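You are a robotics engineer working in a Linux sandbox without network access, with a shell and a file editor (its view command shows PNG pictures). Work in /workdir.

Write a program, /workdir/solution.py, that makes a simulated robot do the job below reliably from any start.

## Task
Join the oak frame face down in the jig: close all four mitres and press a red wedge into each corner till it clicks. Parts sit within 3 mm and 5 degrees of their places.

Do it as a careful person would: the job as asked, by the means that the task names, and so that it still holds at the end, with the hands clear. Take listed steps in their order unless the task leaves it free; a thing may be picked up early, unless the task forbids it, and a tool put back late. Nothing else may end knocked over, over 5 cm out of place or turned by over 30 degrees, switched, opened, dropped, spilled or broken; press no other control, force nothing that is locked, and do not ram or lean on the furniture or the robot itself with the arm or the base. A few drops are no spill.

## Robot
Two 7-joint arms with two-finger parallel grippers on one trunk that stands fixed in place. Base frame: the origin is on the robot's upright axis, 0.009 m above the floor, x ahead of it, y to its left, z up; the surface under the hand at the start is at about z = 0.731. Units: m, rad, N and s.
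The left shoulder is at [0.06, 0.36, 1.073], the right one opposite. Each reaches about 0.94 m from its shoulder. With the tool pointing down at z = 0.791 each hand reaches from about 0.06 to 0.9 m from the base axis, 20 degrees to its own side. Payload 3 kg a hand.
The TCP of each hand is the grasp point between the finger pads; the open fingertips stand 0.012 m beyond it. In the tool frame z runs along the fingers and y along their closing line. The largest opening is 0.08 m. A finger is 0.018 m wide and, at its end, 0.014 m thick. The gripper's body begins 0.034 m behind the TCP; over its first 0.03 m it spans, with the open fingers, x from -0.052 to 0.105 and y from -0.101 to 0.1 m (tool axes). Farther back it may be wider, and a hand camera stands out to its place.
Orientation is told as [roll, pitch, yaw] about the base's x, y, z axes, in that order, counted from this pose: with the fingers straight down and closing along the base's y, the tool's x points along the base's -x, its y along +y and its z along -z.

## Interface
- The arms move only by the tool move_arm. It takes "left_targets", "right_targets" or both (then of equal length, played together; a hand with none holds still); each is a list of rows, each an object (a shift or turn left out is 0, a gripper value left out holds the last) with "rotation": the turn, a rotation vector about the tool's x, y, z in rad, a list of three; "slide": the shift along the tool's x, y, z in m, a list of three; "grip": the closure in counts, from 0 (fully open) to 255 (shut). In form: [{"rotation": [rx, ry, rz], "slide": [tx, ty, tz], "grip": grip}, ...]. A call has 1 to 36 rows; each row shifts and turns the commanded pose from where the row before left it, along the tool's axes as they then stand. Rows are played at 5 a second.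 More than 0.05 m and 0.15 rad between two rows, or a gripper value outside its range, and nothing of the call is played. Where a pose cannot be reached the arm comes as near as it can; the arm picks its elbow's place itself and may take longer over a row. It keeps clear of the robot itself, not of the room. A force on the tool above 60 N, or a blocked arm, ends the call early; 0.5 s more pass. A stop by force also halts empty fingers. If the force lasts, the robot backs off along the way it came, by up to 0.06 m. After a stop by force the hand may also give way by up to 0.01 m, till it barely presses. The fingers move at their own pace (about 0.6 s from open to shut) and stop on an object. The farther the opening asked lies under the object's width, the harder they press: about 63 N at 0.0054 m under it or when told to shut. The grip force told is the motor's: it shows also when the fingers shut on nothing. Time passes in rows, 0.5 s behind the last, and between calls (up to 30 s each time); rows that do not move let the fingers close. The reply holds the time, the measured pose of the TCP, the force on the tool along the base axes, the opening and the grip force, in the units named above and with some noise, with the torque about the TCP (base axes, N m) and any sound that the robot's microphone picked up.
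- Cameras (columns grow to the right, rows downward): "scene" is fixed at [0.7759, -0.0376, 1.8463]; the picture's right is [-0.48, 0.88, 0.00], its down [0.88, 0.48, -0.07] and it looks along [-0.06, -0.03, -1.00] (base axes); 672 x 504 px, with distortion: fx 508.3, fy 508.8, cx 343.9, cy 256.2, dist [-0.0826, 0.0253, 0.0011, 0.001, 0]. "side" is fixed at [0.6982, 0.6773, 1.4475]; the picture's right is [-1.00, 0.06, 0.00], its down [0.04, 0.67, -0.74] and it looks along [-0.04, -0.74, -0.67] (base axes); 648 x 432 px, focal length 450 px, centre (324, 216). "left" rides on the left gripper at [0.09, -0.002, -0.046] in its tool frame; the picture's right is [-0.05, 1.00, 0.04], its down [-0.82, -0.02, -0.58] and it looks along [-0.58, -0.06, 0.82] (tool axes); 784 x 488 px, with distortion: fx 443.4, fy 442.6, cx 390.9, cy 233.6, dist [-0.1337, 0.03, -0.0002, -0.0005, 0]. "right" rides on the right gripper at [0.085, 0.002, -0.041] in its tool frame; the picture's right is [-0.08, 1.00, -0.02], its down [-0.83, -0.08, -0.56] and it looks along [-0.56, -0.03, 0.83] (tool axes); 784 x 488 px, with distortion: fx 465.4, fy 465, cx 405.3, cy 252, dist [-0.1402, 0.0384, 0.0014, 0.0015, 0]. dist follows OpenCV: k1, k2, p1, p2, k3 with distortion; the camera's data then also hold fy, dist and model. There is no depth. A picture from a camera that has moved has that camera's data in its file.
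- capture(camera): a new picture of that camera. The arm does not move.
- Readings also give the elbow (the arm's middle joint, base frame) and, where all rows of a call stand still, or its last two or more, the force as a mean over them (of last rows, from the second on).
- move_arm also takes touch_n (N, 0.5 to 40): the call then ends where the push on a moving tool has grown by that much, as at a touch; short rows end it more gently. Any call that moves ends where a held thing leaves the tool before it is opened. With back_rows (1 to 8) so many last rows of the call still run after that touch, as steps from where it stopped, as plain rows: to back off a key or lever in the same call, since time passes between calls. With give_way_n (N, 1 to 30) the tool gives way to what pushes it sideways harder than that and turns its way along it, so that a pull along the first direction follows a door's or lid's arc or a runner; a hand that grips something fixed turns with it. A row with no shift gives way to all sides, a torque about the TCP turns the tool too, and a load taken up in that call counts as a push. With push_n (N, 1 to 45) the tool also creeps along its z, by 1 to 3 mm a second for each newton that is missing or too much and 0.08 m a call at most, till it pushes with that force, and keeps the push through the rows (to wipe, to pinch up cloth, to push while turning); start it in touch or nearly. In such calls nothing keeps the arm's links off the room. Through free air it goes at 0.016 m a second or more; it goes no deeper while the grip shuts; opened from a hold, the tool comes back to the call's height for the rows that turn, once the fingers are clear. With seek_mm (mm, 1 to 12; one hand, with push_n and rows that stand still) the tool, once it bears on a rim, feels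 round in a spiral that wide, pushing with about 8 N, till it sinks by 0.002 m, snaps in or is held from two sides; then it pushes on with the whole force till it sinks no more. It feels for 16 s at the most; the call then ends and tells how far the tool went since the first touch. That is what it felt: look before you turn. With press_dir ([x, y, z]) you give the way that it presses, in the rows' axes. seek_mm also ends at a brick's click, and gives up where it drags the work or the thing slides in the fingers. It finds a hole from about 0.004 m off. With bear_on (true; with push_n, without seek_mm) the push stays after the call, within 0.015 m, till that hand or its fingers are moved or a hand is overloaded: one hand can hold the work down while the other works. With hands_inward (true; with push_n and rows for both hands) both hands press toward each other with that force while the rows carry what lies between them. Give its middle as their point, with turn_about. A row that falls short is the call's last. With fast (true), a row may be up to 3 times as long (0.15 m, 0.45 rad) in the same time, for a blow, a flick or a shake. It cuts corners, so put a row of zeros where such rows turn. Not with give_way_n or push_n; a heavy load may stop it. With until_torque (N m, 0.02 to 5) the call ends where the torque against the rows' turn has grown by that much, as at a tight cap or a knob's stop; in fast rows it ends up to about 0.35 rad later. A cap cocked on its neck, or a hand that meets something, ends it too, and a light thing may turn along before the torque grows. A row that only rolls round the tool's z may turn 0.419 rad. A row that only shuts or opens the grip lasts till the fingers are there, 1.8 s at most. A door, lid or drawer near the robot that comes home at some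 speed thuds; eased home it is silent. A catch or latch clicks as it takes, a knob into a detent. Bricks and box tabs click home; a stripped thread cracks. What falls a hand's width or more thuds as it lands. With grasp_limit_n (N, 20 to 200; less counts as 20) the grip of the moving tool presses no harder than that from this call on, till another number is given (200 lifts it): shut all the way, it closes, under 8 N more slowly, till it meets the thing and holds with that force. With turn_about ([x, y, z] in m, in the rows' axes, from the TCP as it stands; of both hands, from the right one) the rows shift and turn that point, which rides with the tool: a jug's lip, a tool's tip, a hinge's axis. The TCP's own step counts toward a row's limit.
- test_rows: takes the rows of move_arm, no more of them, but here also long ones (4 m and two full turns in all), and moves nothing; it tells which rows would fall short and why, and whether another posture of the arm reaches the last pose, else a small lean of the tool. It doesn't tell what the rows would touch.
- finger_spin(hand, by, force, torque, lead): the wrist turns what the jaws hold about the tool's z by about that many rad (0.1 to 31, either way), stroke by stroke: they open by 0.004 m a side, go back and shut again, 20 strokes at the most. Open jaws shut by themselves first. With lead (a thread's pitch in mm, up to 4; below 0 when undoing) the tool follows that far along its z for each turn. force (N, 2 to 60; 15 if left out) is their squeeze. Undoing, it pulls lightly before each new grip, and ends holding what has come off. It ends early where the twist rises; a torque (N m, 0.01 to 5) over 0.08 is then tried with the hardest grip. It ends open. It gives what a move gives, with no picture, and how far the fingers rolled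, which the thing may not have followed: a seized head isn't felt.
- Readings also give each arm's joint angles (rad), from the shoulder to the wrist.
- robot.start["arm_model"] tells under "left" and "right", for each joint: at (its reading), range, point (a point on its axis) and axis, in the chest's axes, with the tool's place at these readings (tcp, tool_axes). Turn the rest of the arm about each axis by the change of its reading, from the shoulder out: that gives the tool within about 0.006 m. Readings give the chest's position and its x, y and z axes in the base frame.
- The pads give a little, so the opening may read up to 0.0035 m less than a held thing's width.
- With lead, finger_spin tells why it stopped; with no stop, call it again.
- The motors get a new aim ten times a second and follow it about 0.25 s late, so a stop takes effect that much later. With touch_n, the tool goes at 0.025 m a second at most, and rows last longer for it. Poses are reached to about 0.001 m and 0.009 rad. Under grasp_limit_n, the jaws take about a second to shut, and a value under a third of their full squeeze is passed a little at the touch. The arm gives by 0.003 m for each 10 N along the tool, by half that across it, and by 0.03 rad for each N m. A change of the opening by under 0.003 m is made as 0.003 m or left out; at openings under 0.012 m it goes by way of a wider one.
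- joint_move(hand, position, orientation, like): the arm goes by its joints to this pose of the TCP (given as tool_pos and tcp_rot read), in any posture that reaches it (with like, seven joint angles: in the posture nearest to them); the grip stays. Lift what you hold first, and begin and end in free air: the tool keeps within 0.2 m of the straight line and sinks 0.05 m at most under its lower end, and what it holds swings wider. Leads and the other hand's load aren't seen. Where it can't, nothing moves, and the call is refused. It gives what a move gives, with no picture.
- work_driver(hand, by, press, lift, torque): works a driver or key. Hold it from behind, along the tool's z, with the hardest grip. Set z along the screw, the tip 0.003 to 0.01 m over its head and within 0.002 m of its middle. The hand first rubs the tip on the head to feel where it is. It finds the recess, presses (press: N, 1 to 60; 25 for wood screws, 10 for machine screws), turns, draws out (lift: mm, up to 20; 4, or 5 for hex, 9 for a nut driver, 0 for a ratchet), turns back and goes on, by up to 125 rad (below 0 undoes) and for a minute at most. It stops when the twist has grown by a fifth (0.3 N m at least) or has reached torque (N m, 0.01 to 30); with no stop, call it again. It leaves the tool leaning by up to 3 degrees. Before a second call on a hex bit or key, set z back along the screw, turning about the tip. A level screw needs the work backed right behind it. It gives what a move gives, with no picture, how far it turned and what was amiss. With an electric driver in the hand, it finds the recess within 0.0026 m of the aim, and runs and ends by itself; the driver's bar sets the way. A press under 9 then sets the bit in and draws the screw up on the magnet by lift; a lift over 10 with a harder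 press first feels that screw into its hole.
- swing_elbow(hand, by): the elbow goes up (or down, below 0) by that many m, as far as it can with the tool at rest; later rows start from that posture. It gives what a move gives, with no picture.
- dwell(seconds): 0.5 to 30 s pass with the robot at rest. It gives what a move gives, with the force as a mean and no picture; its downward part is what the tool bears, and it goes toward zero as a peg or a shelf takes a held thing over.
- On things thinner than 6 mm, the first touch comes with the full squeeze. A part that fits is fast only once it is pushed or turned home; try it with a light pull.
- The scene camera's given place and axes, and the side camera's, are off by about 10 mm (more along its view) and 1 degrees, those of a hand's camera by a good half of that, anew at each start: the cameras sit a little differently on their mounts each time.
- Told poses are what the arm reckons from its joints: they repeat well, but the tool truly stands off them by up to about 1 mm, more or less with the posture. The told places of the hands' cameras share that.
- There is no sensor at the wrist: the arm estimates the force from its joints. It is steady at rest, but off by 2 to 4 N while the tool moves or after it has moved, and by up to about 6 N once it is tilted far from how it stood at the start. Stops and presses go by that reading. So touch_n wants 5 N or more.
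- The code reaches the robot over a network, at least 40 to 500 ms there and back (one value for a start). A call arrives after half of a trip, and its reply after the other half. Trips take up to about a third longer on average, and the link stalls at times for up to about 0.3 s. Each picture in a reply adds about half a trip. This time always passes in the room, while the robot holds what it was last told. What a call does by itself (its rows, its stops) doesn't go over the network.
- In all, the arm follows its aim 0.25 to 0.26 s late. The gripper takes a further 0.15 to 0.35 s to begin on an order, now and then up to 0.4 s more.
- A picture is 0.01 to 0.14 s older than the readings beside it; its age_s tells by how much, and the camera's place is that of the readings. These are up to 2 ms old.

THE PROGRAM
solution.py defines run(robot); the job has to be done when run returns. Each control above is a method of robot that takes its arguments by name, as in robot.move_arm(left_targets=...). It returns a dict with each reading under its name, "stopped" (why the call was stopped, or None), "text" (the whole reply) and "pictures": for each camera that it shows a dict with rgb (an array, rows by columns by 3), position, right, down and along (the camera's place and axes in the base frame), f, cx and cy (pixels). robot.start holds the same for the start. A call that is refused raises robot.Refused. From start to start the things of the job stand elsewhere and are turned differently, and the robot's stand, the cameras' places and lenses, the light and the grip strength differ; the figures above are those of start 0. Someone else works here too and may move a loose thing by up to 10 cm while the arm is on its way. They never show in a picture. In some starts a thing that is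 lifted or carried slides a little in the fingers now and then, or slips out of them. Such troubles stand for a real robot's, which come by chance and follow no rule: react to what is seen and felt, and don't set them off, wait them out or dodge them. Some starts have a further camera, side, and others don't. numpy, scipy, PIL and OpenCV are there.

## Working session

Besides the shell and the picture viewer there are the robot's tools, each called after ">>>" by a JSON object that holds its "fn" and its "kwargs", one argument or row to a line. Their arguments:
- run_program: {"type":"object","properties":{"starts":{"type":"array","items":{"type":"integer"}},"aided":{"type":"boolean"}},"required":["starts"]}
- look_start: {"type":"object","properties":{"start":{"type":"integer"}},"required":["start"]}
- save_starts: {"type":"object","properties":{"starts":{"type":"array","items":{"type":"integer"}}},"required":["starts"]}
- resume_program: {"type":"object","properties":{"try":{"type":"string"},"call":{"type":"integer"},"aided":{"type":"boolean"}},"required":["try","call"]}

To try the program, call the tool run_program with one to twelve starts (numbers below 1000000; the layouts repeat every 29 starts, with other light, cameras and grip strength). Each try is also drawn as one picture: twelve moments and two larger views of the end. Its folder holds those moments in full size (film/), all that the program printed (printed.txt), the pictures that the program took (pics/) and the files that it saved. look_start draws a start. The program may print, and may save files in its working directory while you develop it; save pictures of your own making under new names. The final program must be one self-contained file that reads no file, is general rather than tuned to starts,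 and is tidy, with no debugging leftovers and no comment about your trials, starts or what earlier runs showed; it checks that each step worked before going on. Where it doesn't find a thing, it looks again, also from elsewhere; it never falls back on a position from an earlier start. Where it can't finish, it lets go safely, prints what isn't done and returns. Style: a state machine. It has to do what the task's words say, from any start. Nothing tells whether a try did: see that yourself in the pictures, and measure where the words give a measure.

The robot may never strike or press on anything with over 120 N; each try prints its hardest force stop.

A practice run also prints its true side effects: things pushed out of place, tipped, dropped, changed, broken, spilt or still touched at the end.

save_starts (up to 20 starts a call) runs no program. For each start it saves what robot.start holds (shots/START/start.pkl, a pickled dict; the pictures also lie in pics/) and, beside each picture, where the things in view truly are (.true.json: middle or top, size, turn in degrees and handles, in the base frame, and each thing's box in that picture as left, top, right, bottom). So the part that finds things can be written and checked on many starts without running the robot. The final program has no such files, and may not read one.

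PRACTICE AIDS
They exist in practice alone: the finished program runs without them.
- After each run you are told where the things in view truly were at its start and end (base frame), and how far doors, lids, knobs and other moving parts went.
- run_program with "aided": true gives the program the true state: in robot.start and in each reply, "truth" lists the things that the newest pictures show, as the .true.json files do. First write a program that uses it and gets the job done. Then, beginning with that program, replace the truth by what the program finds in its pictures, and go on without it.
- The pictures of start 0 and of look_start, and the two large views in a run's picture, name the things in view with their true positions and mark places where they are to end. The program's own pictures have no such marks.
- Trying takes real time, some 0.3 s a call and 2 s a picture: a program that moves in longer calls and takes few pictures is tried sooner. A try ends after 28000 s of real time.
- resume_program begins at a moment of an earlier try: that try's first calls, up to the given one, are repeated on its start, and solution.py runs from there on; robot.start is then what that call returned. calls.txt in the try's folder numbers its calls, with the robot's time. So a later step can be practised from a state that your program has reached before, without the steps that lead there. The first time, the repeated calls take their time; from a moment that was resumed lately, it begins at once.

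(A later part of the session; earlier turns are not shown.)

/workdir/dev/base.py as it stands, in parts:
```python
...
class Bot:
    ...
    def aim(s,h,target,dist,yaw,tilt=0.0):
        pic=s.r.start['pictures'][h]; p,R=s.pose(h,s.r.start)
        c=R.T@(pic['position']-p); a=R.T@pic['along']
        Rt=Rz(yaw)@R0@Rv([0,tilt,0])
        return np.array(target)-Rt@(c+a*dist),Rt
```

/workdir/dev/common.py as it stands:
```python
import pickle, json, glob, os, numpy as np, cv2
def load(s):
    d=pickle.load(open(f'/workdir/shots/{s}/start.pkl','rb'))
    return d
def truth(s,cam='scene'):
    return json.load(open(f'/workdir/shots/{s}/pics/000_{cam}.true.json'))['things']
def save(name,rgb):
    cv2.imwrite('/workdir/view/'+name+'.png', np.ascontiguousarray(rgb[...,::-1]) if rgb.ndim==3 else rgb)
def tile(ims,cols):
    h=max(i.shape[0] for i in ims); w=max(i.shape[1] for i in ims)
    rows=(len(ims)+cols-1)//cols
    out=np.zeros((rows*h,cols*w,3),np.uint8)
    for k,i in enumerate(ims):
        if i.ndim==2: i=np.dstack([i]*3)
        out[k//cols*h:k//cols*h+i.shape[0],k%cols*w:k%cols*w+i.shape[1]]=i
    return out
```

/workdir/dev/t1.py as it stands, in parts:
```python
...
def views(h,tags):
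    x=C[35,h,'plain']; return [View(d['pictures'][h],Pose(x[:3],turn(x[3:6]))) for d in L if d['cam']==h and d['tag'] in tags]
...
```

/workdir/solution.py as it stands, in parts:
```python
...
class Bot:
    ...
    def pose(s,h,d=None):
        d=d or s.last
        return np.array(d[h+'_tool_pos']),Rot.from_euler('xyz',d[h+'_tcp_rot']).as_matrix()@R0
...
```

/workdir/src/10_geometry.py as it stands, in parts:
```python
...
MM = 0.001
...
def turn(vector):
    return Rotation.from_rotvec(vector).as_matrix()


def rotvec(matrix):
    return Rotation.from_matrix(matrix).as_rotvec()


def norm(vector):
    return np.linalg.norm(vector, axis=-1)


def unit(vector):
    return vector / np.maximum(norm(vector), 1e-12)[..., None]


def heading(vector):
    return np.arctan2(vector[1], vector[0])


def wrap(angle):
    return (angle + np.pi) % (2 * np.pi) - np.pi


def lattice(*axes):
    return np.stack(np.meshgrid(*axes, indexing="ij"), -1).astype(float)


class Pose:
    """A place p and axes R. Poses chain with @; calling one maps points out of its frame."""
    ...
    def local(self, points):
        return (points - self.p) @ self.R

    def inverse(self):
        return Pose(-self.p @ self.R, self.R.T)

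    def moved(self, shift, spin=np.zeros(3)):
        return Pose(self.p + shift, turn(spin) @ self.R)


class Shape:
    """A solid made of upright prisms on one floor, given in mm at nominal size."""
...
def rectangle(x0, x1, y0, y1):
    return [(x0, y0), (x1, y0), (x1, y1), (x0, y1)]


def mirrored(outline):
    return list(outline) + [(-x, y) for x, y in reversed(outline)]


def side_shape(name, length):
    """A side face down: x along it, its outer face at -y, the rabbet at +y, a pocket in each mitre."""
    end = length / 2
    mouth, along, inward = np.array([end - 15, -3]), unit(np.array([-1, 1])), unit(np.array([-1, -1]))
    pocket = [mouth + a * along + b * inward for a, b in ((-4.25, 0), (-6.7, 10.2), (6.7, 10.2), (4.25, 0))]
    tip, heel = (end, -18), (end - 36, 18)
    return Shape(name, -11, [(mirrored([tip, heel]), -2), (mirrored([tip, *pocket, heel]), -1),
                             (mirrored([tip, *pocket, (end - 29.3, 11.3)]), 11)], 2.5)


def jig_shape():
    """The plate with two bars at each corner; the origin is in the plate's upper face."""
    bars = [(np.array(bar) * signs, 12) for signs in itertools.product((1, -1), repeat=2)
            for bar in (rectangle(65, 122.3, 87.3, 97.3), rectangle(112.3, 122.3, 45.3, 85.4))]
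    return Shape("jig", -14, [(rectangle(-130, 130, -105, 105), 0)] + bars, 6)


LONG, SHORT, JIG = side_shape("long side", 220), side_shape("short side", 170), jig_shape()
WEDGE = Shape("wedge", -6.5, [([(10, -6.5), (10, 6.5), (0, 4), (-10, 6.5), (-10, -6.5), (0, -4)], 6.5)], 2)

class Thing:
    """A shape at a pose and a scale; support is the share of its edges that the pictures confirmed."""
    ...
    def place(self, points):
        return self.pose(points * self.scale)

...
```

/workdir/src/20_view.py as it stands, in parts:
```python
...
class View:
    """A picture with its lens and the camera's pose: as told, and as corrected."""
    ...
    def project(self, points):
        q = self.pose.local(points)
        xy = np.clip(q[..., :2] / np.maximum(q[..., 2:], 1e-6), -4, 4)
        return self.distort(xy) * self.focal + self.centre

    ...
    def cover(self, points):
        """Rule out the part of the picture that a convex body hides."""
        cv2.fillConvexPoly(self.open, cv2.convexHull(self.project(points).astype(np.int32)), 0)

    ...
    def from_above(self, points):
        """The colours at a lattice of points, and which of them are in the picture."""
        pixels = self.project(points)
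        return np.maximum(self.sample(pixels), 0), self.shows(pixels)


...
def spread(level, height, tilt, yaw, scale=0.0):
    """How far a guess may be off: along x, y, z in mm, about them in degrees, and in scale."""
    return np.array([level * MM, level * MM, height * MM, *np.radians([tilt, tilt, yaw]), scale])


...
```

View /workdir/view/re.png

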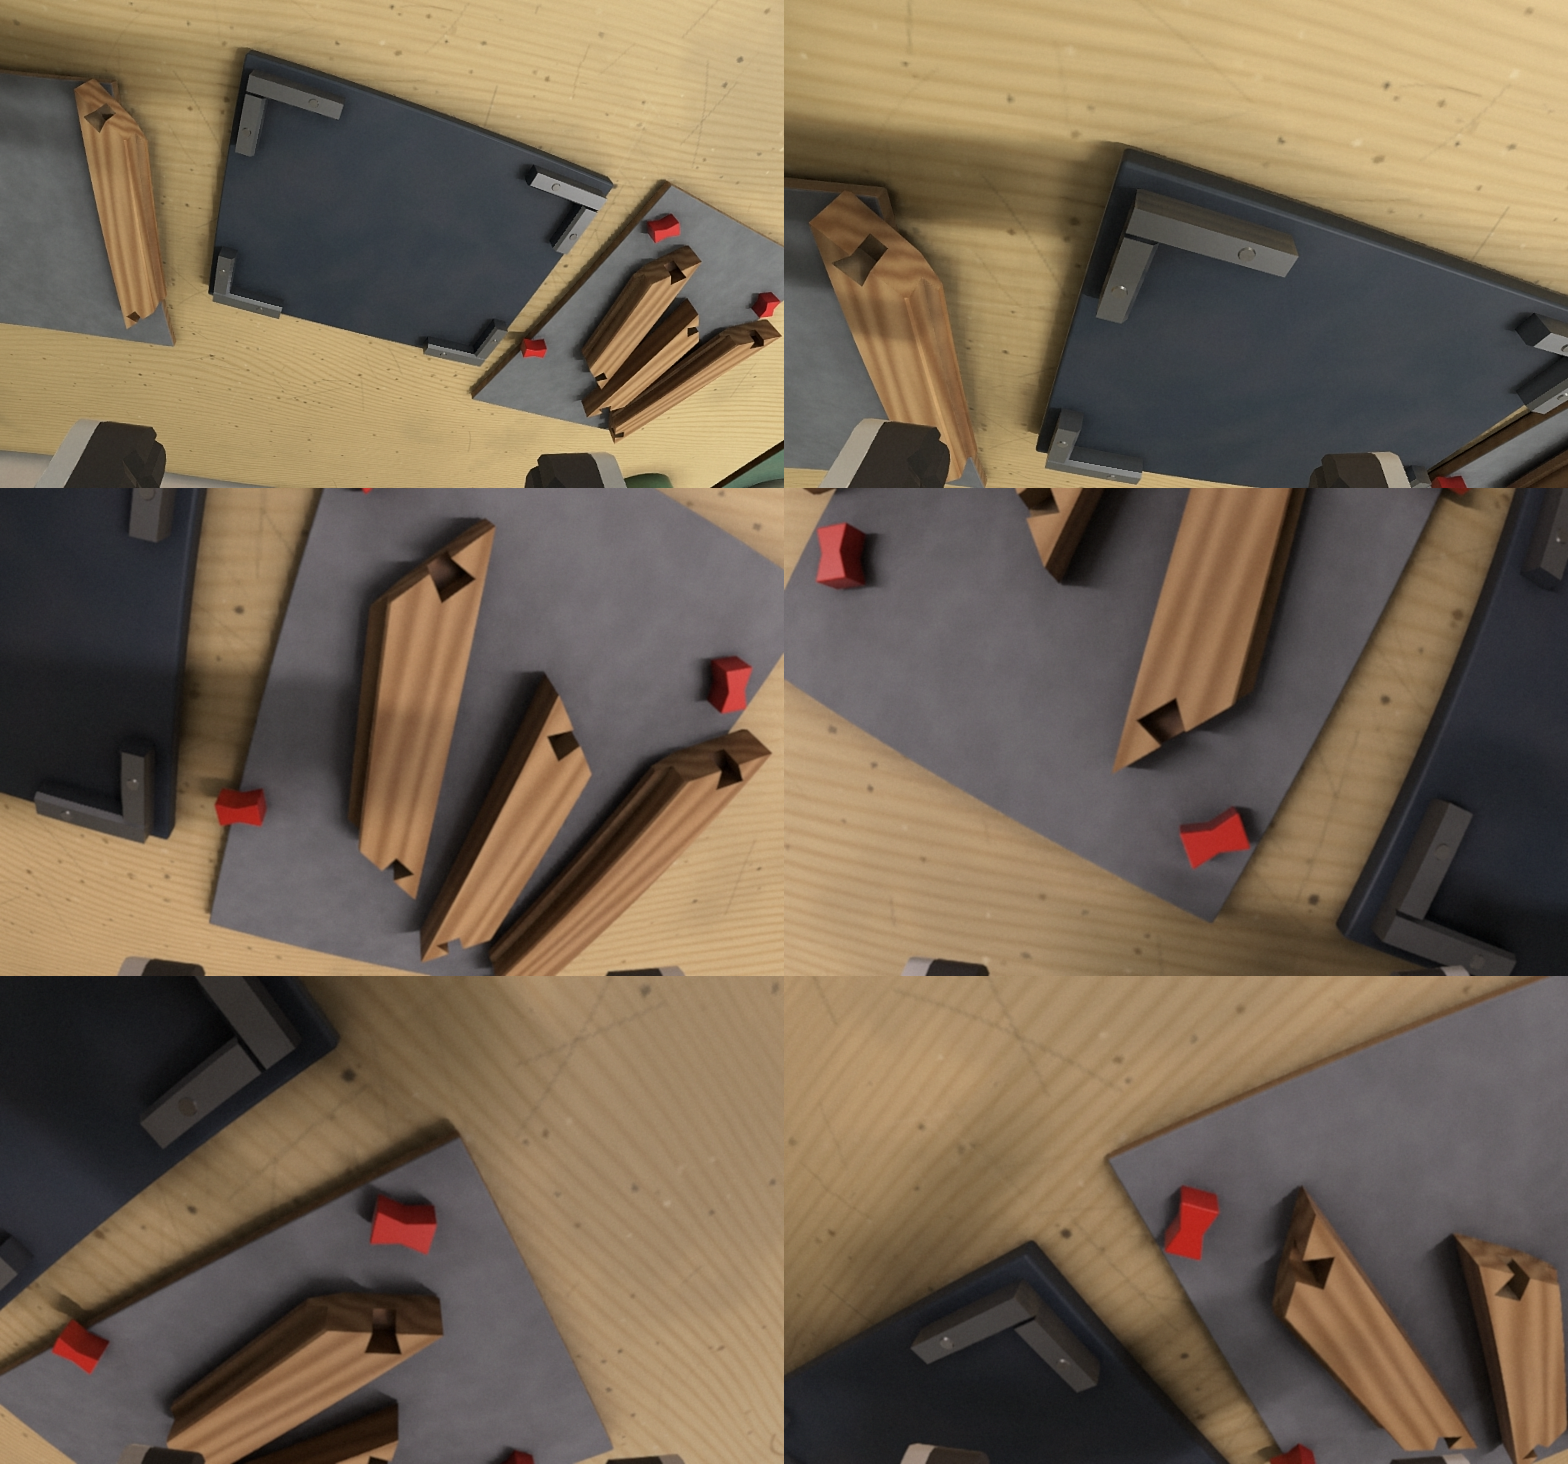

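```bash
cd /workdir && python - <<'E'
s=open('src/10_geometry.py').read()
s=s.replace('''[(mirrored([tip, heel]), -2), (mirrored([tip, *pocket, heel]), -1),
                             (mirrored([tip, *pocket, (end - 29.3, 11.3)]), 11)], 2.5)''','''[(mirrored([tip, heel]), -2.7), (mirrored([tip, *pocket, (end - 29, 11)]), 11)], 2.5)''')
s=s.replace('rectangle(-130, 130, -105, 105), 0)','rectangle(-130, 130, -105, 105), -1)')
s=s.replace('''WEDGE = Shape("wedge", -6.5, [([(10, -6.5), (10, 6.5), (0, 4), (-10, 6.5), (-10, -6.5), (0, -4)], 6.5)], 2)''','''WEDGE = Shape("wedge", -6.4, [([(10, -6.35), (10, 6.35), (0, 4.1), (-10, 6.35), (-10, -6.35), (0, -4.1)], 6.4)], 2)''')
open('src/10_geometry.py','w').write(s)
E
cat > src/30_arm.py <<'E'
# ---------------------------------------------------------------- arms

DOWN = np.diag([-1.0, 1.0, -1.0])
OPEN = 0.08
TIP = 0.012


class Setback(Exception):
    """A step did not work; the state machine looks again and decides how to go on."""


def attitude(yaw, lean=np.zeros(3)):
    """Tool axes with the fingers down, turned by yaw, then leaning about a level axis."""
    return turn(lean) @ turn(Z * yaw) @ DOWN


def yaw_and_lean(R):
    axis = np.cross(R[:, 2], Z)
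    lean = unit(axis) * np.arctan2(norm(axis), -R[2, 2])
    return heading((turn(-lean) @ R @ DOWN)[:, 0]), lean


def box(x, y, z):
    return lattice(x, y, z).reshape(-1, 3)


class Arm:
    """One arm with its gripper and its camera. aim is the pose that it was last told to take."""

    UPPER, FORE, WRIST, HAND = 0.327, 0.393, 0.088, 0.207

    def __init__(self, robot, name):
        self.robot, self.name, self.reply = robot, name, robot.start
        model = robot.start["arm_model"][name]
        self.shoulder = np.add(robot.start["chest position"], model["point"][0])
        self.side = np.sign(self.shoulder[1])
        self.aim = self.tool
        self.mount = self.tool.inverse() @ View(robot.start["pictures"][name]).told
        self.correction = Pose()

    def reading(self, key):
        return np.array(self.reply[f"{self.name}_{key}"], float)

    @property
    def tool(self):
        return Pose(self.reading("tool_pos"), Rotation.from_euler("xyz", self.reading("tcp_rot")).as_matrix() @ DOWN)

    @property
    def gap(self):
        return float(self.reading("finger_gap"))

    @property
    def force(self):
        return self.reading("mean force" if f"{self.name}_mean force" in self.reply else "contact_force")

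    def posture(self, pose):
        """For a tool pose: the wrist's distance from the shoulder, its bend, and its roll from mid-range."""
        axis = pose.R[:, 2]
        line = pose.p - self.HAND * axis - self.shoulder
        ahead = unit(line - axis * (line @ axis))
        line = line - self.WRIST * ahead
        stretch = norm(line)
        droop = 0.21 + np.arccos(min(1.0, (stretch ** 2 + self.FORE ** 2 - self.UPPER ** 2) / (2 * stretch * self.FORE)))
        forearm = np.cos(droop) * unit(line) - np.sin(droop) * unit(Z - line * line[2] / stretch ** 2)
        roll = heading(-forearm @ pose.R) + self.side * np.pi / 4
        return stretch, forearm @ ahead, wrap(roll)

    def slack(self, pose):
        """How much room the arm has to spare at a tool pose; below 0 it is out of reach."""
        stretch, bend, roll = self.posture(pose)
        return min(0.708 - stretch, stretch - 0.27, (bend - 0.2) / 4, (2.7 - abs(roll)) / 4)

    def path(self, start, goal, step):
        """Poses from start to goal, turning the way round that the wrist allows."""
        (yaw, lean), (end_yaw, end_lean) = yaw_and_lean(start.R), yaw_and_lean(goal.R)
        swing = heading(goal.p - self.shoulder) - heading(start.p - self.shoulder)
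        rough = self.posture(goal)[2] - self.posture(start)[2] + swing
        spin = rough + wrap(end_yaw - yaw - rough)
        count = int(max(norm(goal.p - start.p) / step, (abs(spin) + norm(end_lean - lean)) / 0.14)) + 1
        return [Pose(start.p + t * (goal.p - start.p), attitude(yaw + t * spin, lean + t * (end_lean - lean)))
                for t in np.arange(1, count + 1) / count]

    def move(self, *goals, step=0.04, gap=None, rest=0, **options):
        """Go through the goals. False if the arm stopped on the way."""
        poses = [self.aim]
        for goal in goals:
            poses += self.path(poses[-1], goal, step)
        poses += poses[-1:] * rest
        rows = [{"rotation": rotvec(a.R.T @ b.R).tolist(), "slide": a.local(b.p).tolist()}
                for a, b in zip(poses, poses[1:])]
        if gap is not None:
            rows[0]["grip"] = int(np.clip(round(255 * (1 - gap / OPEN)), 0, 255))
        for first in range(0, len(rows), 36):
            self.reply = self.robot.move_arm(**{f"{self.name}_targets": rows[first:first + 36]}, **options)
            if self.reply["stopped"] or any("out of reach" in key for key in self.reply):
                self.aim = self.tool
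                return False
        self.aim = poses[-1]
        return True

    def look(self):
        view = View(self.robot.capture(camera=self.name)["pictures"][self.name], self.correction)
        for side in (1, -1):
            span = side * (self.gap / 2 - 2 * MM), side * (self.gap / 2 + 0.028)
            view.cover(self.tool(box((-0.013, 0.013), span, (-0.03, TIP + 2 * MM))))
        return view

    def viewpoint(self, target, distance, yaw, tilt):
        """The tool pose that has a target in the middle of the picture; tilt turns the camera downward."""
        R = attitude(yaw) @ turn(Y * tilt)
        return Pose(target - R @ self.mount(Z * distance), R)


E
cat > src/40_calibrate.py <<'E'
# ---------------------------------------------------------------- camera mount

def grain(view, points, margin):
    """The table's grain as seen from above, and where a whole patch of it is in the picture."""
    colour, seen = view.from_above(points)
    colour += 8
    seen &= cv2.blur(colour[..., 0] / colour[..., 2], (5, 5)) > 1.15
    light = np.log(colour.sum(-1))
    seen = cv2.erode(seen.astype(np.uint8), np.ones((margin, margin), np.uint8), borderValue=0)
    return cv2.GaussianBlur(light, (0, 0), 1.0) - cv2.GaussianBlur(light, (0, 0), 4), seen


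def peak_offset(scores):
    """Where a clear, rounded peak lies, counted from the middle of the scores; else None."""
    i, j = np.unravel_index(scores.argmax(), scores.shape)
    if scores[i, j] < 0.7 or min(i, j) < 1 or max(i, j) > len(scores) - 2:
        return None
    q = scores[i - 1:i + 2, j - 1:j + 2].astype(float)
    skew = (q[0, 2] + q[2, 0] - q[0, 0] - q[2, 2]) / 4
    curve = np.array([[2 * q[1, 1] - q[0, 1] - q[2, 1], skew], [skew, 2 * q[1, 1] - q[1, 0] - q[1, 2]]])
    if np.linalg.eigvalsh(curve)[0] < 0.015:
        return None
    fine = np.linalg.solve(curve, [q[2, 1] - q[0, 1], q[1, 2] - q[1, 0]]) / 2
    return fine + (i, j) - len(scores) // 2 if abs(fine).max() < 1 else None


def shared_spots(views, middle, search, cell=0.7 * MM, half=14):
    """Spots on the table that two views show, as rows of: view, view, pixel, pixel."""
    points = middle + lattice(*[np.arange(-350, 350) * cell] * 2, [0])[:, :, 0]
    grains = [grain(view, points, 2 * half + 9) for view in views]
    wide, rows = half + search, []
    inner = np.pad(np.ones((len(points) - 2 * wide,) * 2, np.uint8), wide)
    for a, b in itertools.combinations(range(len(views)), 2):
        (first, seen), (second, also_seen) = grains[a], grains[b]
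        spots = cv2.goodFeaturesToTrack(first, 40, 0.01, half, mask=seen & also_seen & inner, blockSize=5)
        for j, i in () if spots is None else spots[:, 0].astype(int):
            offset = peak_offset(cv2.matchTemplate(second[i - wide:i + wide + 1, j - wide:j + wide + 1],
                                                   first[i - half:i + half + 1, j - half:j + half + 1],
                                                   cv2.TM_CCOEFF_NORMED))
            if offset is not None:
                twin = points[i, j] + np.append(offset, 0) * cell
                rows.append([a, b, *views[a].project(points[i, j]), *views[b].project(twin)])
    return np.array(rows)


def calibrate(views, middle):
    """The correction of a hand camera's mount and the table's height that make all views agree."""
    places, axes = np.array([view.told.p for view in views]), np.array([view.told.R for view in views])

    def on_table(x, index, rays):
        start = (places + axes @ x[:3])[index]
        rays = np.einsum("nij,nj->ni", (axes @ turn(x[3:6]))[index], rays)
        return (start + rays * (x[6] - start[:, 2:]) / rays[:, 2:])[:, :2]

    def misfit(x, first, second):
        return (on_table(x, *first) - on_table(x, *second)).ravel()

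    x = np.append(np.zeros(6), middle[2])
    for search, tolerance in ((45, 2 * MM), (5, 0.4 * MM)):
        spots = shared_spots(views, np.append(middle[:2], x[6]), search)
        if len(spots) < 40:
            raise Setback("too little of the table's grain is in sight")
        pairs = [(spots[:, k].astype(int), views[0].rays(spots[:, 2 + 2 * k:4 + 2 * k])) for k in (0, 1)]
        x = least_squares(misfit, x, loss="cauchy", f_scale=tolerance, x_scale=0.01, args=pairs).x
        correction = Pose(x[:3], turn(x[3:6]))
        for view in views:
            view.pose = view.told @ correction
    log("calib", len(spots), x * 1000, np.median(abs(misfit(x, *pairs))) * 1000)  # DEV
    if np.median(abs(misfit(x, *pairs))) > 0.5 * MM:
        raise Setback("the views of the table do not agree")
    return correction, x[6]


E
cat > dev/head.py <<'E'
import pickle, time
np.set_printoptions(suppress=True,linewidth=220,precision=2)
_LOG=open('log.txt','w')
def log(*a): print(*a,file=_LOG,flush=True)
def desc(t): return '%s p=%s rpy=%s s=%.4f sup=%.2f'%(t.shape.name,t.pose.p*1000,Rotation.from_matrix(t.pose.R).as_euler('xyz',degrees=True),t.scale,t.support)
def from_truth(t,scale):
    n=t['name']; yaw=np.radians(t['yaw'])
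    if 'jig' in n: return Thing(JIG,Pose(np.array(t['centre'])+[0,0,.001],turn(Z*yaw)),scale)
    if 'wedge' in n: return Thing(WEDGE,Pose(t['centre'],turn(Z*(yaw+np.pi/4))),scale)
    if 'oak' in n: return Thing(LONG if 'long' in n else SHORT,Pose(t['centre'],turn(Z*yaw)),scale)
class Spy:
    def __init__(s,r): s.r=r; s.start=r.start; s.Refused=r.Refused; s.pics=[]; s.n=0; s.last=r.start; s.truth=r.start.get('truth')
    def __getattr__(s,k):
        f=getattr(s.r,k)
        def call(**kw):
            d=f(**kw); s.n+=1
            if 'truth' in d: s.truth=d['truth']
            if k=='capture':
                s.pics.append(dict(n=s.n,cam=kw['camera'],pic=d['pictures'][kw['camera']],truth=d.get('truth'),read={a:b for a,b in s.last.items() if a not in('pictures','truth','arm_model')}))
                log('  #%d capture %s -> pic %d'%(s.n,kw['camera'],len(s.pics)-1))
            elif 't' in d:
                s.last=d
                h='left' if 'left_targets' in kw or kw.get('hand')=='left' else 'right'
                ex={a:b for a,b in d.items() if a not in s.r.start and 'allow' not in a and 'mean' not in a and a!='truth'}
                log('  #%d t=%.1f %s %s'%(s.n,d['t'],k[:4],h[0]),len(kw.get(h+'_targets',())),{a:b for a,b in kw.items() if 'targets' not in a} or '','p',np.array(d[h+'_tool_pos'])*1000,'r',np.degrees(d[h+'_tcp_rot']),'F',d.get(h+'_mean force',d[h+'_contact_force']),'T',d[h+'_ft_torque'],'gap %.1f %.0fN'%(d[h+'_finger_gap']*1000,d[h+'_finger_force']),d['stopped'] or '',ex or '')
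            else: log('  #%d'%s.n,k,d.get('text'))
            return d
        return call
    def dump(s,**extra): pickle.dump(dict(pics=s.pics,**extra),open('log.pkl','wb'))
E
cat > dev/mk.sh <<'E'
#!/bin/bash
# experiment build: library + dev head + experiment on stdin
cd /workdir; cat src/[1-4]*.py dev/head.py - > solution.py
E
chmod +x dev/mk.sh; dev/mk.sh <<'E'
def run(robot):
    robot=Spy(robot); out={}
    try: go(robot,out)
    finally: robot.dump(**out)
def go(robot,out):
    A={h:Arm(robot,h) for h in ('left','right')}
    for a in A.values():
        log(a.posture(a.tool),a.reading('joint angles'))
        a.park=Pose([.33,a.side*.42,1.0],attitude(0)); a.move(a.park)
    robot.capture(camera='scene')
    tr=robot.truth; s=tr[0]['size'][0]/.26
    T=[from_truth(t,s) for t in tr if 'board' not in t['name']]
    jig=T[0]
    for h,a in A.items():
        mid=np.array([jig.pose.p[0]-.18,jig.pose.p[1]+a.side*.1,.74])
        az=heading(mid-a.shoulder)-a.side*np.pi/4
        V=[]
        for roll,tilt,d in ((-2.3,.5,.2),(-1.6,0,.3),(-.8,.6,.28),(-.8,0,.19),(0,.3,.34),(.8,.6,.19),(.8,0,.28),(1.6,.4,.3),(2.3,0,.2)):
            P=a.viewpoint(mid,d,az+roll,tilt)
            log('slack',a.slack(P),a.posture(P))
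            if a.slack(P)<0: continue
            a.move(P,rest=2); V.append(a.look()); log(a.reading('joint angles'))
        t=time.time()
        a.correction,z=calibrate(V,mid); log(time.time()-t)
        out[h]=(a.correction.p,a.correction.R,z)
        V=[]
        for yaw in (-.8,.8,-a.side*2.4):
            P=a.viewpoint(jig.pose.p,.3,heading(jig.pose.p-a.shoulder)+yaw,.3)
            if a.slack(P)<0: continue
            a.move(P,rest=2); V.append(a.look())
        a.jig=fit(jig,V,spread(2,2,.01,1,.02)); log(desc(a.jig))
        out[h+'jig']=(a.jig.pose.p,a.jig.pose.R,a.jig.scale)
        a.move(a.park)
    print(out)
E
```

```text
(no output)
```

>>> {"fn": "run_program", "kwargs": {
  "starts": [4],
  "aided": true
}}

```text
start 4: the program ran to its end; ended at 98 s after 51 calls; force stops 0; side effects: none; picture: runs/007_start4/film.png
truly, at the start (base frame, m): frame jig middle [0.611, -0.04, 0.761], turned -4.0 degrees; long oak side middle [0.515, 0.294, 0.769], turned 1.0 degrees; short oak side middle [0.698, -0.287, 0.769], turned -171.0 degrees; long oak side middle [0.557, 0.203, 0.769], turned 29.0 degrees; short oak side middle [0.753, -0.391, 0.769], turned 6.0 degrees; red corner wedge middle [0.555, -0.223, 0.765], turned 153.0 degrees; red corner wedge middle [0.707, -0.234, 0.765], turned -64.0 degrees; red corner wedge middle [0.56, -0.354, 0.765], turned -142.0 degrees; red corner wedge middle [0.541, -0.444, 0.765], turned -137.0 degrees; long side board middle [0.555, 0.277, 0.754], turned -98.0 degrees; short side board middle [0.658, -0.342, 0.754], turned -92.0 degrees
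truly, at the end (base frame, m): frame jig middle [0.611, -0.04, 0.761], turned -4.0 degrees; long oak side middle [0.515, 0.294, 0.769], turned 1.0 degrees; short oak side middle [0.698, -0.287, 0.769], turned -171.0 degrees; long oak side middle [0.557, 0.203, 0.769], turned 29.0 degrees; short oak side middle [0.753, -0.391, 0.769], turned 6.0 degrees; red corner wedge middle [0.555, -0.223, 0.765], turned 153.0 degrees; red corner wedge middle [0.707, -0.234, 0.765], turned -64.0 degrees; red corner wedge middle [0.56, -0.354, 0.765], turned -142.0 degrees; red corner wedge middle [0.541, -0.444, 0.765], turned -137.0 degrees; long side board middle [0.555, 0.277, 0.754], turned -98.0 degrees; short side board middle [0.658, -0.342, 0.754], turned -92.0 degrees
{'left': (array([-0.  , -0.  , -0.01]), array([[ 1.  , -0.  ,  0.01],
       [ 0.  ,  1.  ,  0.01],
       [-0.01, -0.01,  1.  ]]), np.float64(0.7492963573926467)), 'leftjig': (array([ 0.61, -0.04,  0.76]), array([[ 1.  ,  0.06, -0.  ],
       [-0.06,  1.  ,  0.  ],
       [ 0.  , -0.  ,  1.  ]]), np.float64(0.9415948524300747)), 'right': (array([ 0., -0., -0.]), array([[ 1.  ,  0.  ,  0.01],
       [-0.  ,  1.  , -0.01],
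       [-0.01,  0.01,  1.  ]]), np.float64(0.7491067652801762)), 'rightjig': (array([ 0.61, -0.04,  0.76]), array([[ 1.  ,  0.06, -0.  ],
       [-0.06,  1.  ,  0.  ],
       [ 0.  , -0.  ,  1.  ]]), np.float64(0.936786876474296))}
```

```bash
cd /workdir && grep -v capture runs/007_start4/log.txt | sed 's/np.float64//g' | python -c "
import sys,re
for l in sys.stdin: print(re.sub(r'(\d\.\d{3})\d+',r'\1',l.rstrip())[:150])"
```

```text
((0.554), (0.841), (1.339)) [ 0.47  0.29  0.1   1.85 -0.03  1.    0.58]
  #1 t=3.1 move l 12  p [329.9 419.5 998.9] r [-0.11 -0.11  0.  ] F [0.5, 0.3, 1.7] T [0.12, 0.08, 0.2] gap 80.1 0N
((0.267), (0.812), (-0.753)) [-0.1  -0.68  0.08  2.87  0.06  0.95 -0.08]
  #2 t=4.1 move r 2  p [ 330.4 -419.7 1000.3] r [ 0.23 -0.11  0.  ] F [0.2, -1.0, -0.8] T [0.26, 0.07, 0.06] gap 80.1 0N
slack -0.132 ((0.294), (-0.331), (0.739))
slack 0.122 ((0.484), (0.689), (-1.705))
  #4 t=9.5 move l 24  p [538.   50.6 930.8] r [   0.     -0.11 -175.61] F [-0.01, 0.43, 1.42] T [0.23, 0.21, 0.21] gap 80.1 0N
[ 0.89  0.26 -0.32  2.13  0.12  0.77 -2.57]
slack 0.118 ((0.426), (0.674), (0.010))
  #6 t=12.6 move l 12  p [429.3  32.6 937.3] r [   0.29   34.21 -129.72] F [0.44, -0.3, 0.62] T [-0.03, 0.07, 0.15] gap 80.1 0N
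[ 1.29  0.13 -0.4   2.31 -0.68  0.95 -0.91]
slack 0.062 ((0.403), (0.448), (-0.874))
  #8 t=14.7 move l 7  p [464.9  80.2 845.1] r [   0.29    0.   -129.77] F [0.36, 0.38, 0.23] T [-0.09, 0.19, 0.14] gap 80.1 0N
[ 0.92  0.26 -0.3   2.43  0.17  0.46 -1.78]
slack 0.157 ((0.427), (0.860), (0.133))
  #10 t=17.3 move l 10  p [444.6 120.6 991.7] r [  0.    17.07 -83.88] F [1.0, 1.18, 1.13] T [0.13, 0.29, 0.21] gap 80.1 0N
[ 1.04 -0.07 -0.4   2.34 -0.28  1.09 -0.67]
slack 0.157 ((0.550), (0.970), (0.779))
  #12 t=20.2 move l 11  p [462.7  51.3 847.8] r [ -0.17  34.49 -38.1 ] F [1.19, 0.04, 2.25] T [0.06, -0.09, 0.14] gap 80.1 0N
[ 1.02  0.59 -0.4   1.86  0.19  1.35 -0.15]
slack 0.030 ((0.300), (0.548), (0.760))
  #14 t=22.2 move l 7  p [368.6 130.1 915.3] r [ -0.11   0.   -37.87] F [0.25, 0.72, 1.17] T [0.19, 0.01, 0.03] gap 80.1 0N
[ 1.07 -0.22 -0.46  2.76 -0.18  0.59  0.1 ]
slack 0.164 ((0.434), (0.865), (1.304))
  #16 t=25.1 move l 11  p [406.8  74.4 957. ] r [ 0.11 22.92  7.62] F [0.63, 1.35, 2.08] T [-0.03, -0.05, 0.19] gap 80.1 0N
[ 1.07  0.04 -0.48  2.31  0.31  1.13  0.54]
slack 0.058 ((0.375), (0.434), (2.390))
  #18 t=27.8 move l 10  p [393.2  37.3 853. ] r [-0.23  0.   47.9 ] F [0.75, 0.5, 1.55] T [0.02, 0.19, 0.18] gap 80.1 0N
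[ 1.29  0.2  -0.49  2.52  0.21  0.45  1.46]
calib 893 [ -1.93  -2.5   -6.96  -6.48   6.85   2.   749.3 ] 0.167
1.651
  #20 t=34.3 move l 21  p [622.4   6.6 976.2] r [  0.23  17.13 -81.59] F [0.45, 0.85, 0.64] T [0.02, 0.01, 0.24] gap 80.1 0N
  #22 t=38.5 move l 17  p [565.6 -30.4 976.2] r [-0.11 17.13  9.91] F [1.1, 0.96, 2.23] T [0.12, 0.21, -0.06] gap 80.1 0N
  #24 t=45.2 move l 30  p [657.6 -51.5 976.2] r [  -0.23   17.07 -173.49] F [-0.39, 0.28, -0.04] T [-0.11, -0.01, 0.16] gap 80.1 0N
jig p=[610.87 -40.38 761.75] rpy=[-0.   -0.   -3.62] s=0.941 sup=0.73
  #26 t=50.7 move l 24  p [329.1 419.5 999.2] r [-0.29  0.    0.52] F [0.3, 0.2, 0.8] T [-0.01, -0.02, 0.04] gap 80.1 0N
slack 0.091 ((0.361), (0.574), (-1.364))
  #27 t=53.9 move r 13  p [ 444.5 -193.5  861.9] r [ -0.11  28.71 -56.21] F [0.25, -0.07, -1.0] T [0.2, 0.02, -0.01] gap 80.1 0N
[0.06 0.13 0.22 2.53 0.67 0.78 0.71]
slack 0.028 ((0.298), (0.664), (-1.677))
  #29 t=56.8 move r 11  p [ 363.8 -146.2  958.8] r [  0.    -0.11 -16.27] F [-0.15, 0.35, -1.68] T [0.02, -0.09, -0.01] gap 80.1 0N
[ 0.21 -0.39  0.44  2.77  0.24  0.74  0.72]
slack 0.156 ((0.551), (0.996), (-0.765))
  #31 t=59.8 move r 12  p [ 502.7 -125.8  935.8] r [ 0.11 34.21 30.02] F [1.56, 1.31, 0.89] T [0.08, 0.08, 0.11] gap 80.1 0N
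[ 0.14  0.41  0.38  1.87 -0.14  1.49  0.07]
slack 0.055 ((0.335), (0.420), (-0.757))
  #33 t=61.9 move r 7  p [ 432.5 -159.6  863.2] r [ 0.   -0.29 29.91] F [0.32, 0.18, -1.12] T [0.05, 0.0, 0.0] gap 80.1 0N
[ 0.08  0.06  0.41  2.66 -0.06  0.43  0.01]
slack 0.161 ((0.431), (0.886), (-0.179))
  #35 t=64.5 move r 10  p [ 455.3 -150.6 1006.6] r [ 0.   17.19 75.69] F [0.12, -0.21, -0.93] T [0.11, 0.1, -0.03] gap 80.1 0N
[ 0.13 -0.11  0.43  2.33 -0.18  1.13 -0.68]
slack 0.094 ((0.397), (0.578), (-0.259))
  #37 t=67.4 move r 11  p [413.  -77.4 845.9] r [  0.11  34.32 121.58] F [0.72, -0.74, -1.8] T [0.21, 0.16, -0.08] gap 80.1 0N
[ 0.33  0.3   0.51  2.38 -0.94  0.95 -0.55]
slack 0.107 ((0.377), (0.633), (0.914))
  #39 t=69.4 move r 7  p [ 478.1 -172.1  941.4] r [ -0.23  -0.11 121.7 ] F [0.01, 0.24, -0.98] T [-0.14, -0.09, 0.04] gap 80.1 0N
[ 0.01 -0.07  0.41  2.52  0.05  0.68 -1.74]
slack 0.031 ((0.301), (0.392), (0.739))
  #41 t=72.3 move r 11  p [ 409.9 -111.   965.6] r [ -0.29  22.8  167.3 ] F [-0.39, -0.91, -1.97] T [0.07, -0.12, 0.0] gap 80.1 0N
[ 0.07 -0.33  0.62  2.76 -0.3   0.42 -1.96]
slack 0.065 ((0.357), (0.462), (2.260))
  #43 t=75.0 move r 10  p [ 433.7 -117.6  872.1] r [  -0.17    0.   -152.58] F [-0.22, 0.3, -0.62] T [-0.07, 0.05, -0.11] gap 80.1 0N
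[ 0.13  0.09  0.43  2.58 -0.07  0.48 -3.  ]
calib 1404 [  1.78  -4.16  -0.1    5.64  12.03  -3.78 749.11] 0.115
2.099
  #45 t=84.1 move r 32  p [608.8 -64.7 989.3] r [  0.17  17.13 -15.7 ] F [-0.17, 1.5, -0.32] T [-0.13, -0.08, 0.02] gap 80.1 0N
  #47 t=88.2 move r 17  p [635.6 -41.8 989.4] r [ 0.11 17.19 75.92] F [0.31, -0.33, -0.69] T [0.13, 0.01, 0.03] gap 80.1 0N
  #49 t=92.2 move r 17  p [611.1 -15.1 989.7] r [ -0.34  17.19 167.59] F [-0.9, -0.63, -1.84] T [0.09, -0.18, -0.15] gap 80.1 0N
jig p=[610.84 -40.44 762.91] rpy=[-0.   -0.   -3.55] s=0.936 sup=0.80
  #51 t=97.8 move r 24  p [ 328.4 -419.2  999.7] r [ 0.23 -0.29 -0.4 ] F [1.2, 0.7, -0.8] T [-0.1, 0.11, 0.0] gap 80.1 0N
```

```bash
cd /workdir && python - <<'E' > dev/c4.py
import pickle,numpy as np
from scipy.spatial.transform import Rotation as R
d=pickle.load(open('runs/007_start4/log.pkl','rb'))
print('CAL=',{h:(d[h][0].tolist(),R.from_matrix(d[h][1]).as_rotvec().tolist()) for h in ('left','right')})
print('''S=.9385
def run(robot):
    robot=Spy(robot); out={}
    A={h:Arm(robot,h) if h in robot.start.get('pictures',{}) else None for h in ('left','right')}
    for h in A:
        if A[h] is None or 'arm_model' not in robot.start: print('nopics',list(robot.start))
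        a=A[h]; a.correction=Pose(CAL[h][0],turn(CAL[h][1])); a.park=Pose([.33,a.side*.42,1.0],attitude(0))
    jig=Thing(JIG,Pose([.61085,-.0404,.7623],turn(Z*np.radians(-3.58))),S)
    try: go(robot,A,jig,out)
    finally: robot.dump(**out)
def best(a,poses): return max(poses,key=a.slack)
def inspect(a,t,d=.2):
    V=[]
    for yaw in (-.7,.7):
        a.move(a.viewpoint(t.pose.p,d,heading(t.pose.p-a.shoulder)+yaw,.3),rest=2); V.append(a.look())
    f=fit(t,V,spread(1.5,.7,.3,2)); log(desc(f)); return f
''')
E
(cat dev/c4.py; cat <<'E'
def go(robot,A,jig,out):
    for a in A.values(): a.move(a.park)
    robot.capture(camera='scene')
    T=[from_truth(t,S) for t in robot.truth if 'oak' in t['name']]
    seats={LONG:[Pose(np.array([0,-67,11])*MM*S),Pose(np.array([0,67,11])*MM*S,turn(Z*np.pi))],
           SHORT:[Pose(np.array([92,0,11])*MM*S,turn(Z*np.pi/2)),Pose(np.array([-92,0,11])*MM*S,turn(-Z*np.pi/2))]}
    for t in sorted(T,key=lambda t:-t.pose.p[1]):
        a=A['left' if t.pose.p[1]>0 else 'right']
        for b in A.values():
            if b is not a and norm(b.aim.p-b.park.p)>.01: b.move(b.park)
        seat=jig.pose@seats[t.shape].pop(0)
        t=inspect(a,t,.25)
        g=max([Pose([0,0,.0035],attitude(y)) for y in (0,np.pi)],key=lambda g:min(a.slack(t.pose@g),a.slack(seat@g)))
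        P=t.pose@g
        a.move(P.moved(Z*.05),gap=.05); a.move(P,step=.02,rest=2); a.look()
        a.move(P,gap=0,rest=2); a.look()
        a.move(P.moved(Z*.08),step=.02,rest=2); v=a.look()
        held=fit(t.at(a.tool@g.inverse()),[v],spread(1,.5,1,1)); log('held',desc(held.at(g@a.tool.inverse()@held.pose)))
        Q=seat@g; o=-seat.R[:,1]
        a.move(Q.moved(Z*.08),Q.moved(Z*.03+o*.0018),rest=2); a.look()
        log('target',Q.p*1000)
        ok=a.move(Q.moved(Z*.015+o*.0018),Q.moved(Z*.008),Q.moved(-Z*.003),step=.005,touch_n=8)
        a.look()
        a.move(a.aim,gap=.046,rest=1)
        a.move(a.aim.moved(Z*.1))
    a=A['right']
    for sx,sy in ((1,1),(1,-1),(-1,-1),(-1,1)):
        c=jig.place(np.array([95*sx,70*sy,22])*MM)
        for yaw in (-.4,1):
            a.move(a.viewpoint(c,.14,yaw,.5),rest=2); a.look()
E
) | dev/mk.sh
```

```text
(no output)
```

>>> {"fn": "run_program", "kwargs": {
  "starts": [4],
  "aided": true
}}

```text
start 4: the program ran to its end; ended at 136 s after 88 calls; force stops 0; side effects: none; picture: runs/008_start4/film.png
truly, at the start (base frame, m): frame jig middle [0.611, -0.04, 0.761], turned -4.0 degrees; long oak side middle [0.515, 0.294, 0.769], turned 1.0 degrees; short oak side middle [0.698, -0.287, 0.769], turned -171.0 degrees; long oak side middle [0.557, 0.203, 0.769], turned 29.0 degrees; short oak side middle [0.753, -0.391, 0.769], turned 6.0 degrees; red corner wedge middle [0.555, -0.223, 0.765], turned 153.0 degrees; red corner wedge middle [0.707, -0.234, 0.765], turned -64.0 degrees; red corner wedge middle [0.56, -0.354, 0.765], turned -142.0 degrees; red corner wedge middle [0.541, -0.444, 0.765], turned -137.0 degrees; long side board middle [0.555, 0.277, 0.754], turned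 -98.0 degrees; short side board middle [0.658, -0.342, 0.754], turned -92.0 degrees
truly, at the end (base frame, m): frame jig middle [0.611, -0.04, 0.761], turned -4.0 degrees; long oak side middle [0.607, -0.103, 0.772], turned -4.0 degrees; short oak side middle [0.697, -0.045, 0.772], turned 86.0 degrees; long oak side middle [0.615, 0.023, 0.772], turned 176.0 degrees; short oak side middle [0.525, -0.035, 0.772], turned -94.0 degrees; red corner wedge middle [0.555, -0.223, 0.765], turned 153.0 degrees; red corner wedge middle [0.707, -0.234, 0.765], turned -64.0 degrees; red corner wedge middle [0.56, -0.354, 0.765], turned -142.0 degrees; red corner wedge middle [0.541, -0.444, 0.765], turned -137.0 degrees; long side board middle [0.555, 0.277, 0.754], turned -98.0 degrees; short side board middle [0.658, -0.342, 0.754], turned -92.0 degrees
```

```bash
cd /workdir && grep -B1 -A1 -E "held|target|side p" runs/008_start4/log.txt | grep -v -E "capture|^--" | cut -c1-210; cat > dev/pics.py <<'E'
# python pics.py RUN idx... [-c cols] [-s scale] -> view/p.png
import sys,argparse
from common import *
ap=argparse.ArgumentParser(); ap.add_argument('run'); ap.add_argument('idx',nargs='+',type=int); ap.add_argument('-c',type=int,default=2); ap.add_argument('-s',type=float,default=1); ap.add_argument('-b',nargs=4,type=int); ap.add_argument('-o',default='p')
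a=ap.parse_args()
d=pickle.load(open(glob.glob('/workdir/runs/%s*/log.pkl'%a.run)[0],'rb'))['pics']
ims=[]
for i in a.idx:
    im=np.array(d[i]['pic']['rgb'])
    if a.b: im=im[a.b[1]:a.b[3],a.b[0]:a.b[2]]
    im=cv2.resize(im,None,fx=a.s,fy=a.s,interpolation=cv2.INTER_CUBIC if a.s>1 else cv2.INTER_AREA)
    cv2.putText(im,str(i),(4,18),0,.6,(0,255,255),2); ims.append(im)
save(a.o,tile(ims,a.c)); print(len(d))
E
cd dev; python pics.py 008 5 27 28 29 31 35
```

```text
long side p=[515.74 293.49 769.63] rpy=[-0.08  0.11  1.02] s=0.9385 sup=0.56
  #8 t=12.9 move l 6  p [516.4 293.3 822.4] r [-0.17  0.06  0.86] F [-0.1, -0.4, 0.5] T [-0.02, -0.02, 0.21] gap 50.0 0N  
held long side p=[-0.95  0.63  0.68] rpy=[-0.26  0.58  0.12] s=0.9385 sup=0.47
  #15 t=22.2 move l 15  p [ 607.5 -104.9  805.8] r [ 0.17  0.   -3.61] F [0.51, 0.6, -0.37] T [0.05, 0.02, 0.05] gap 33.6 36N  
target [ 606.92 -103.16  776.12]
  #17 t=25.0 move l 9 {'touch_n': 8} p [ 608.  -103.3  776. ] r [ 0.17  0.   -3.61] F [0.6, 1.3, 1.4] T [-0.02, 0.09, 0.24] gap 33.6 34N stopped in row 9 (left hand): the force on the tool changed by as much as
long side p=[557.05 202.61 769.66] rpy=[-0.2  -0.05 29.02] s=0.9385 sup=0.62
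  #25 t=35.1 move l 3  p [556.5 202.9 822.5] r [-0.52  0.23 29.11] F [-0.5, 0.4, 1.3] T [0.11, 0.17, 0.05] gap 49.3 0N  
held long side p=[0.56 0.67 0.55] rpy=[0.44 0.47 0.14] s=0.9385 sup=0.48
  #32 t=47.1 move l 31  p [615.2  24.  805.5] r [  0.     0.11 176.99] F [0.29, 0.81, 0.22] T [0.03, 0.18, -0.01] gap 33.6 35N  
target [614.78  22.36 776.12]
  #34 t=49.9 move l 9 {'touch_n': 8} p [615.2  22.5 776.4] r [  0.     0.23 176.59] F [0.6, 1.1, 2.0] T [-0.07, 0.2, 0.28] gap 33.6 35N stopped in row 9 (left hand): the force on the tool changed by as much as 
short side p=[ 697.81 -287.61  769.39] rpy=[   0.13   -0.03 -171.44] s=0.9385 sup=0.75
  #43 t=68.8 move r 20  p [ 697.7 -286.7  822.7] r [   0.23   -0.11 -171.31] F [-0.2, 0.7, -1.5] T [0.06, -0.08, -0.03] gap 50.0 0N  
held short side p=[-0.08  0.27 -0.11] rpy=[-0.14 -0.16  0.04] s=0.9385 sup=0.70
  #50 t=78.0 move r 17  p [698.8 -45.3 806.1] r [ 0.    0.23 86.29] F [-0.73, -0.19, -1.56] T [0.04, -0.13, 0.02] gap 33.3 35N  
target [697.02 -45.79 776.12]
  #52 t=80.3 move r 9 {'touch_n': 8} p [697.1 -44.9 784.8] r [ 0.    0.   86.52] F [-0.4, 1.6, -0.7] T [-0.11, 0.02, -0.03] gap 33.3 35N stopped in row 8 (right hand): the force on the tool changed by as much a
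short side p=[ 753.34 -391.75  769.37] rpy=[-0.17  0.04  5.94] s=0.9385 sup=0.78
  #60 t=96.0 move r 21  p [ 753.2 -391.3  823.1] r [   0.06   -0.11 -173.84] F [0.0, -0.3, -1.7] T [0.12, -0.02, -0.01] gap 50.4 0N  
held short side p=[ 1.07  0.39 -0.18] rpy=[-0.27  0.08  0.01] s=0.9385 sup=0.65
  #67 t=105.7 move r 17  p [522.2 -35.3 805.9] r [ 0.   -0.11 86.29] F [0.3, -0.1, -2.5] T [0.19, -0.07, 0.07] gap 33.3 34N  
target [524.68 -35.01 776.12]
  #69 t=108.5 move r 9 {'touch_n': 8} p [524.2 -34.3 777. ] r [-0.11 -0.11 86.29] F [-0.4, -0.8, -1.2] T [0.27, -0.19, 0.11] gap 33.3 35N stopped in row 9 (right hand): the force on the tool changed by as much 
37
```

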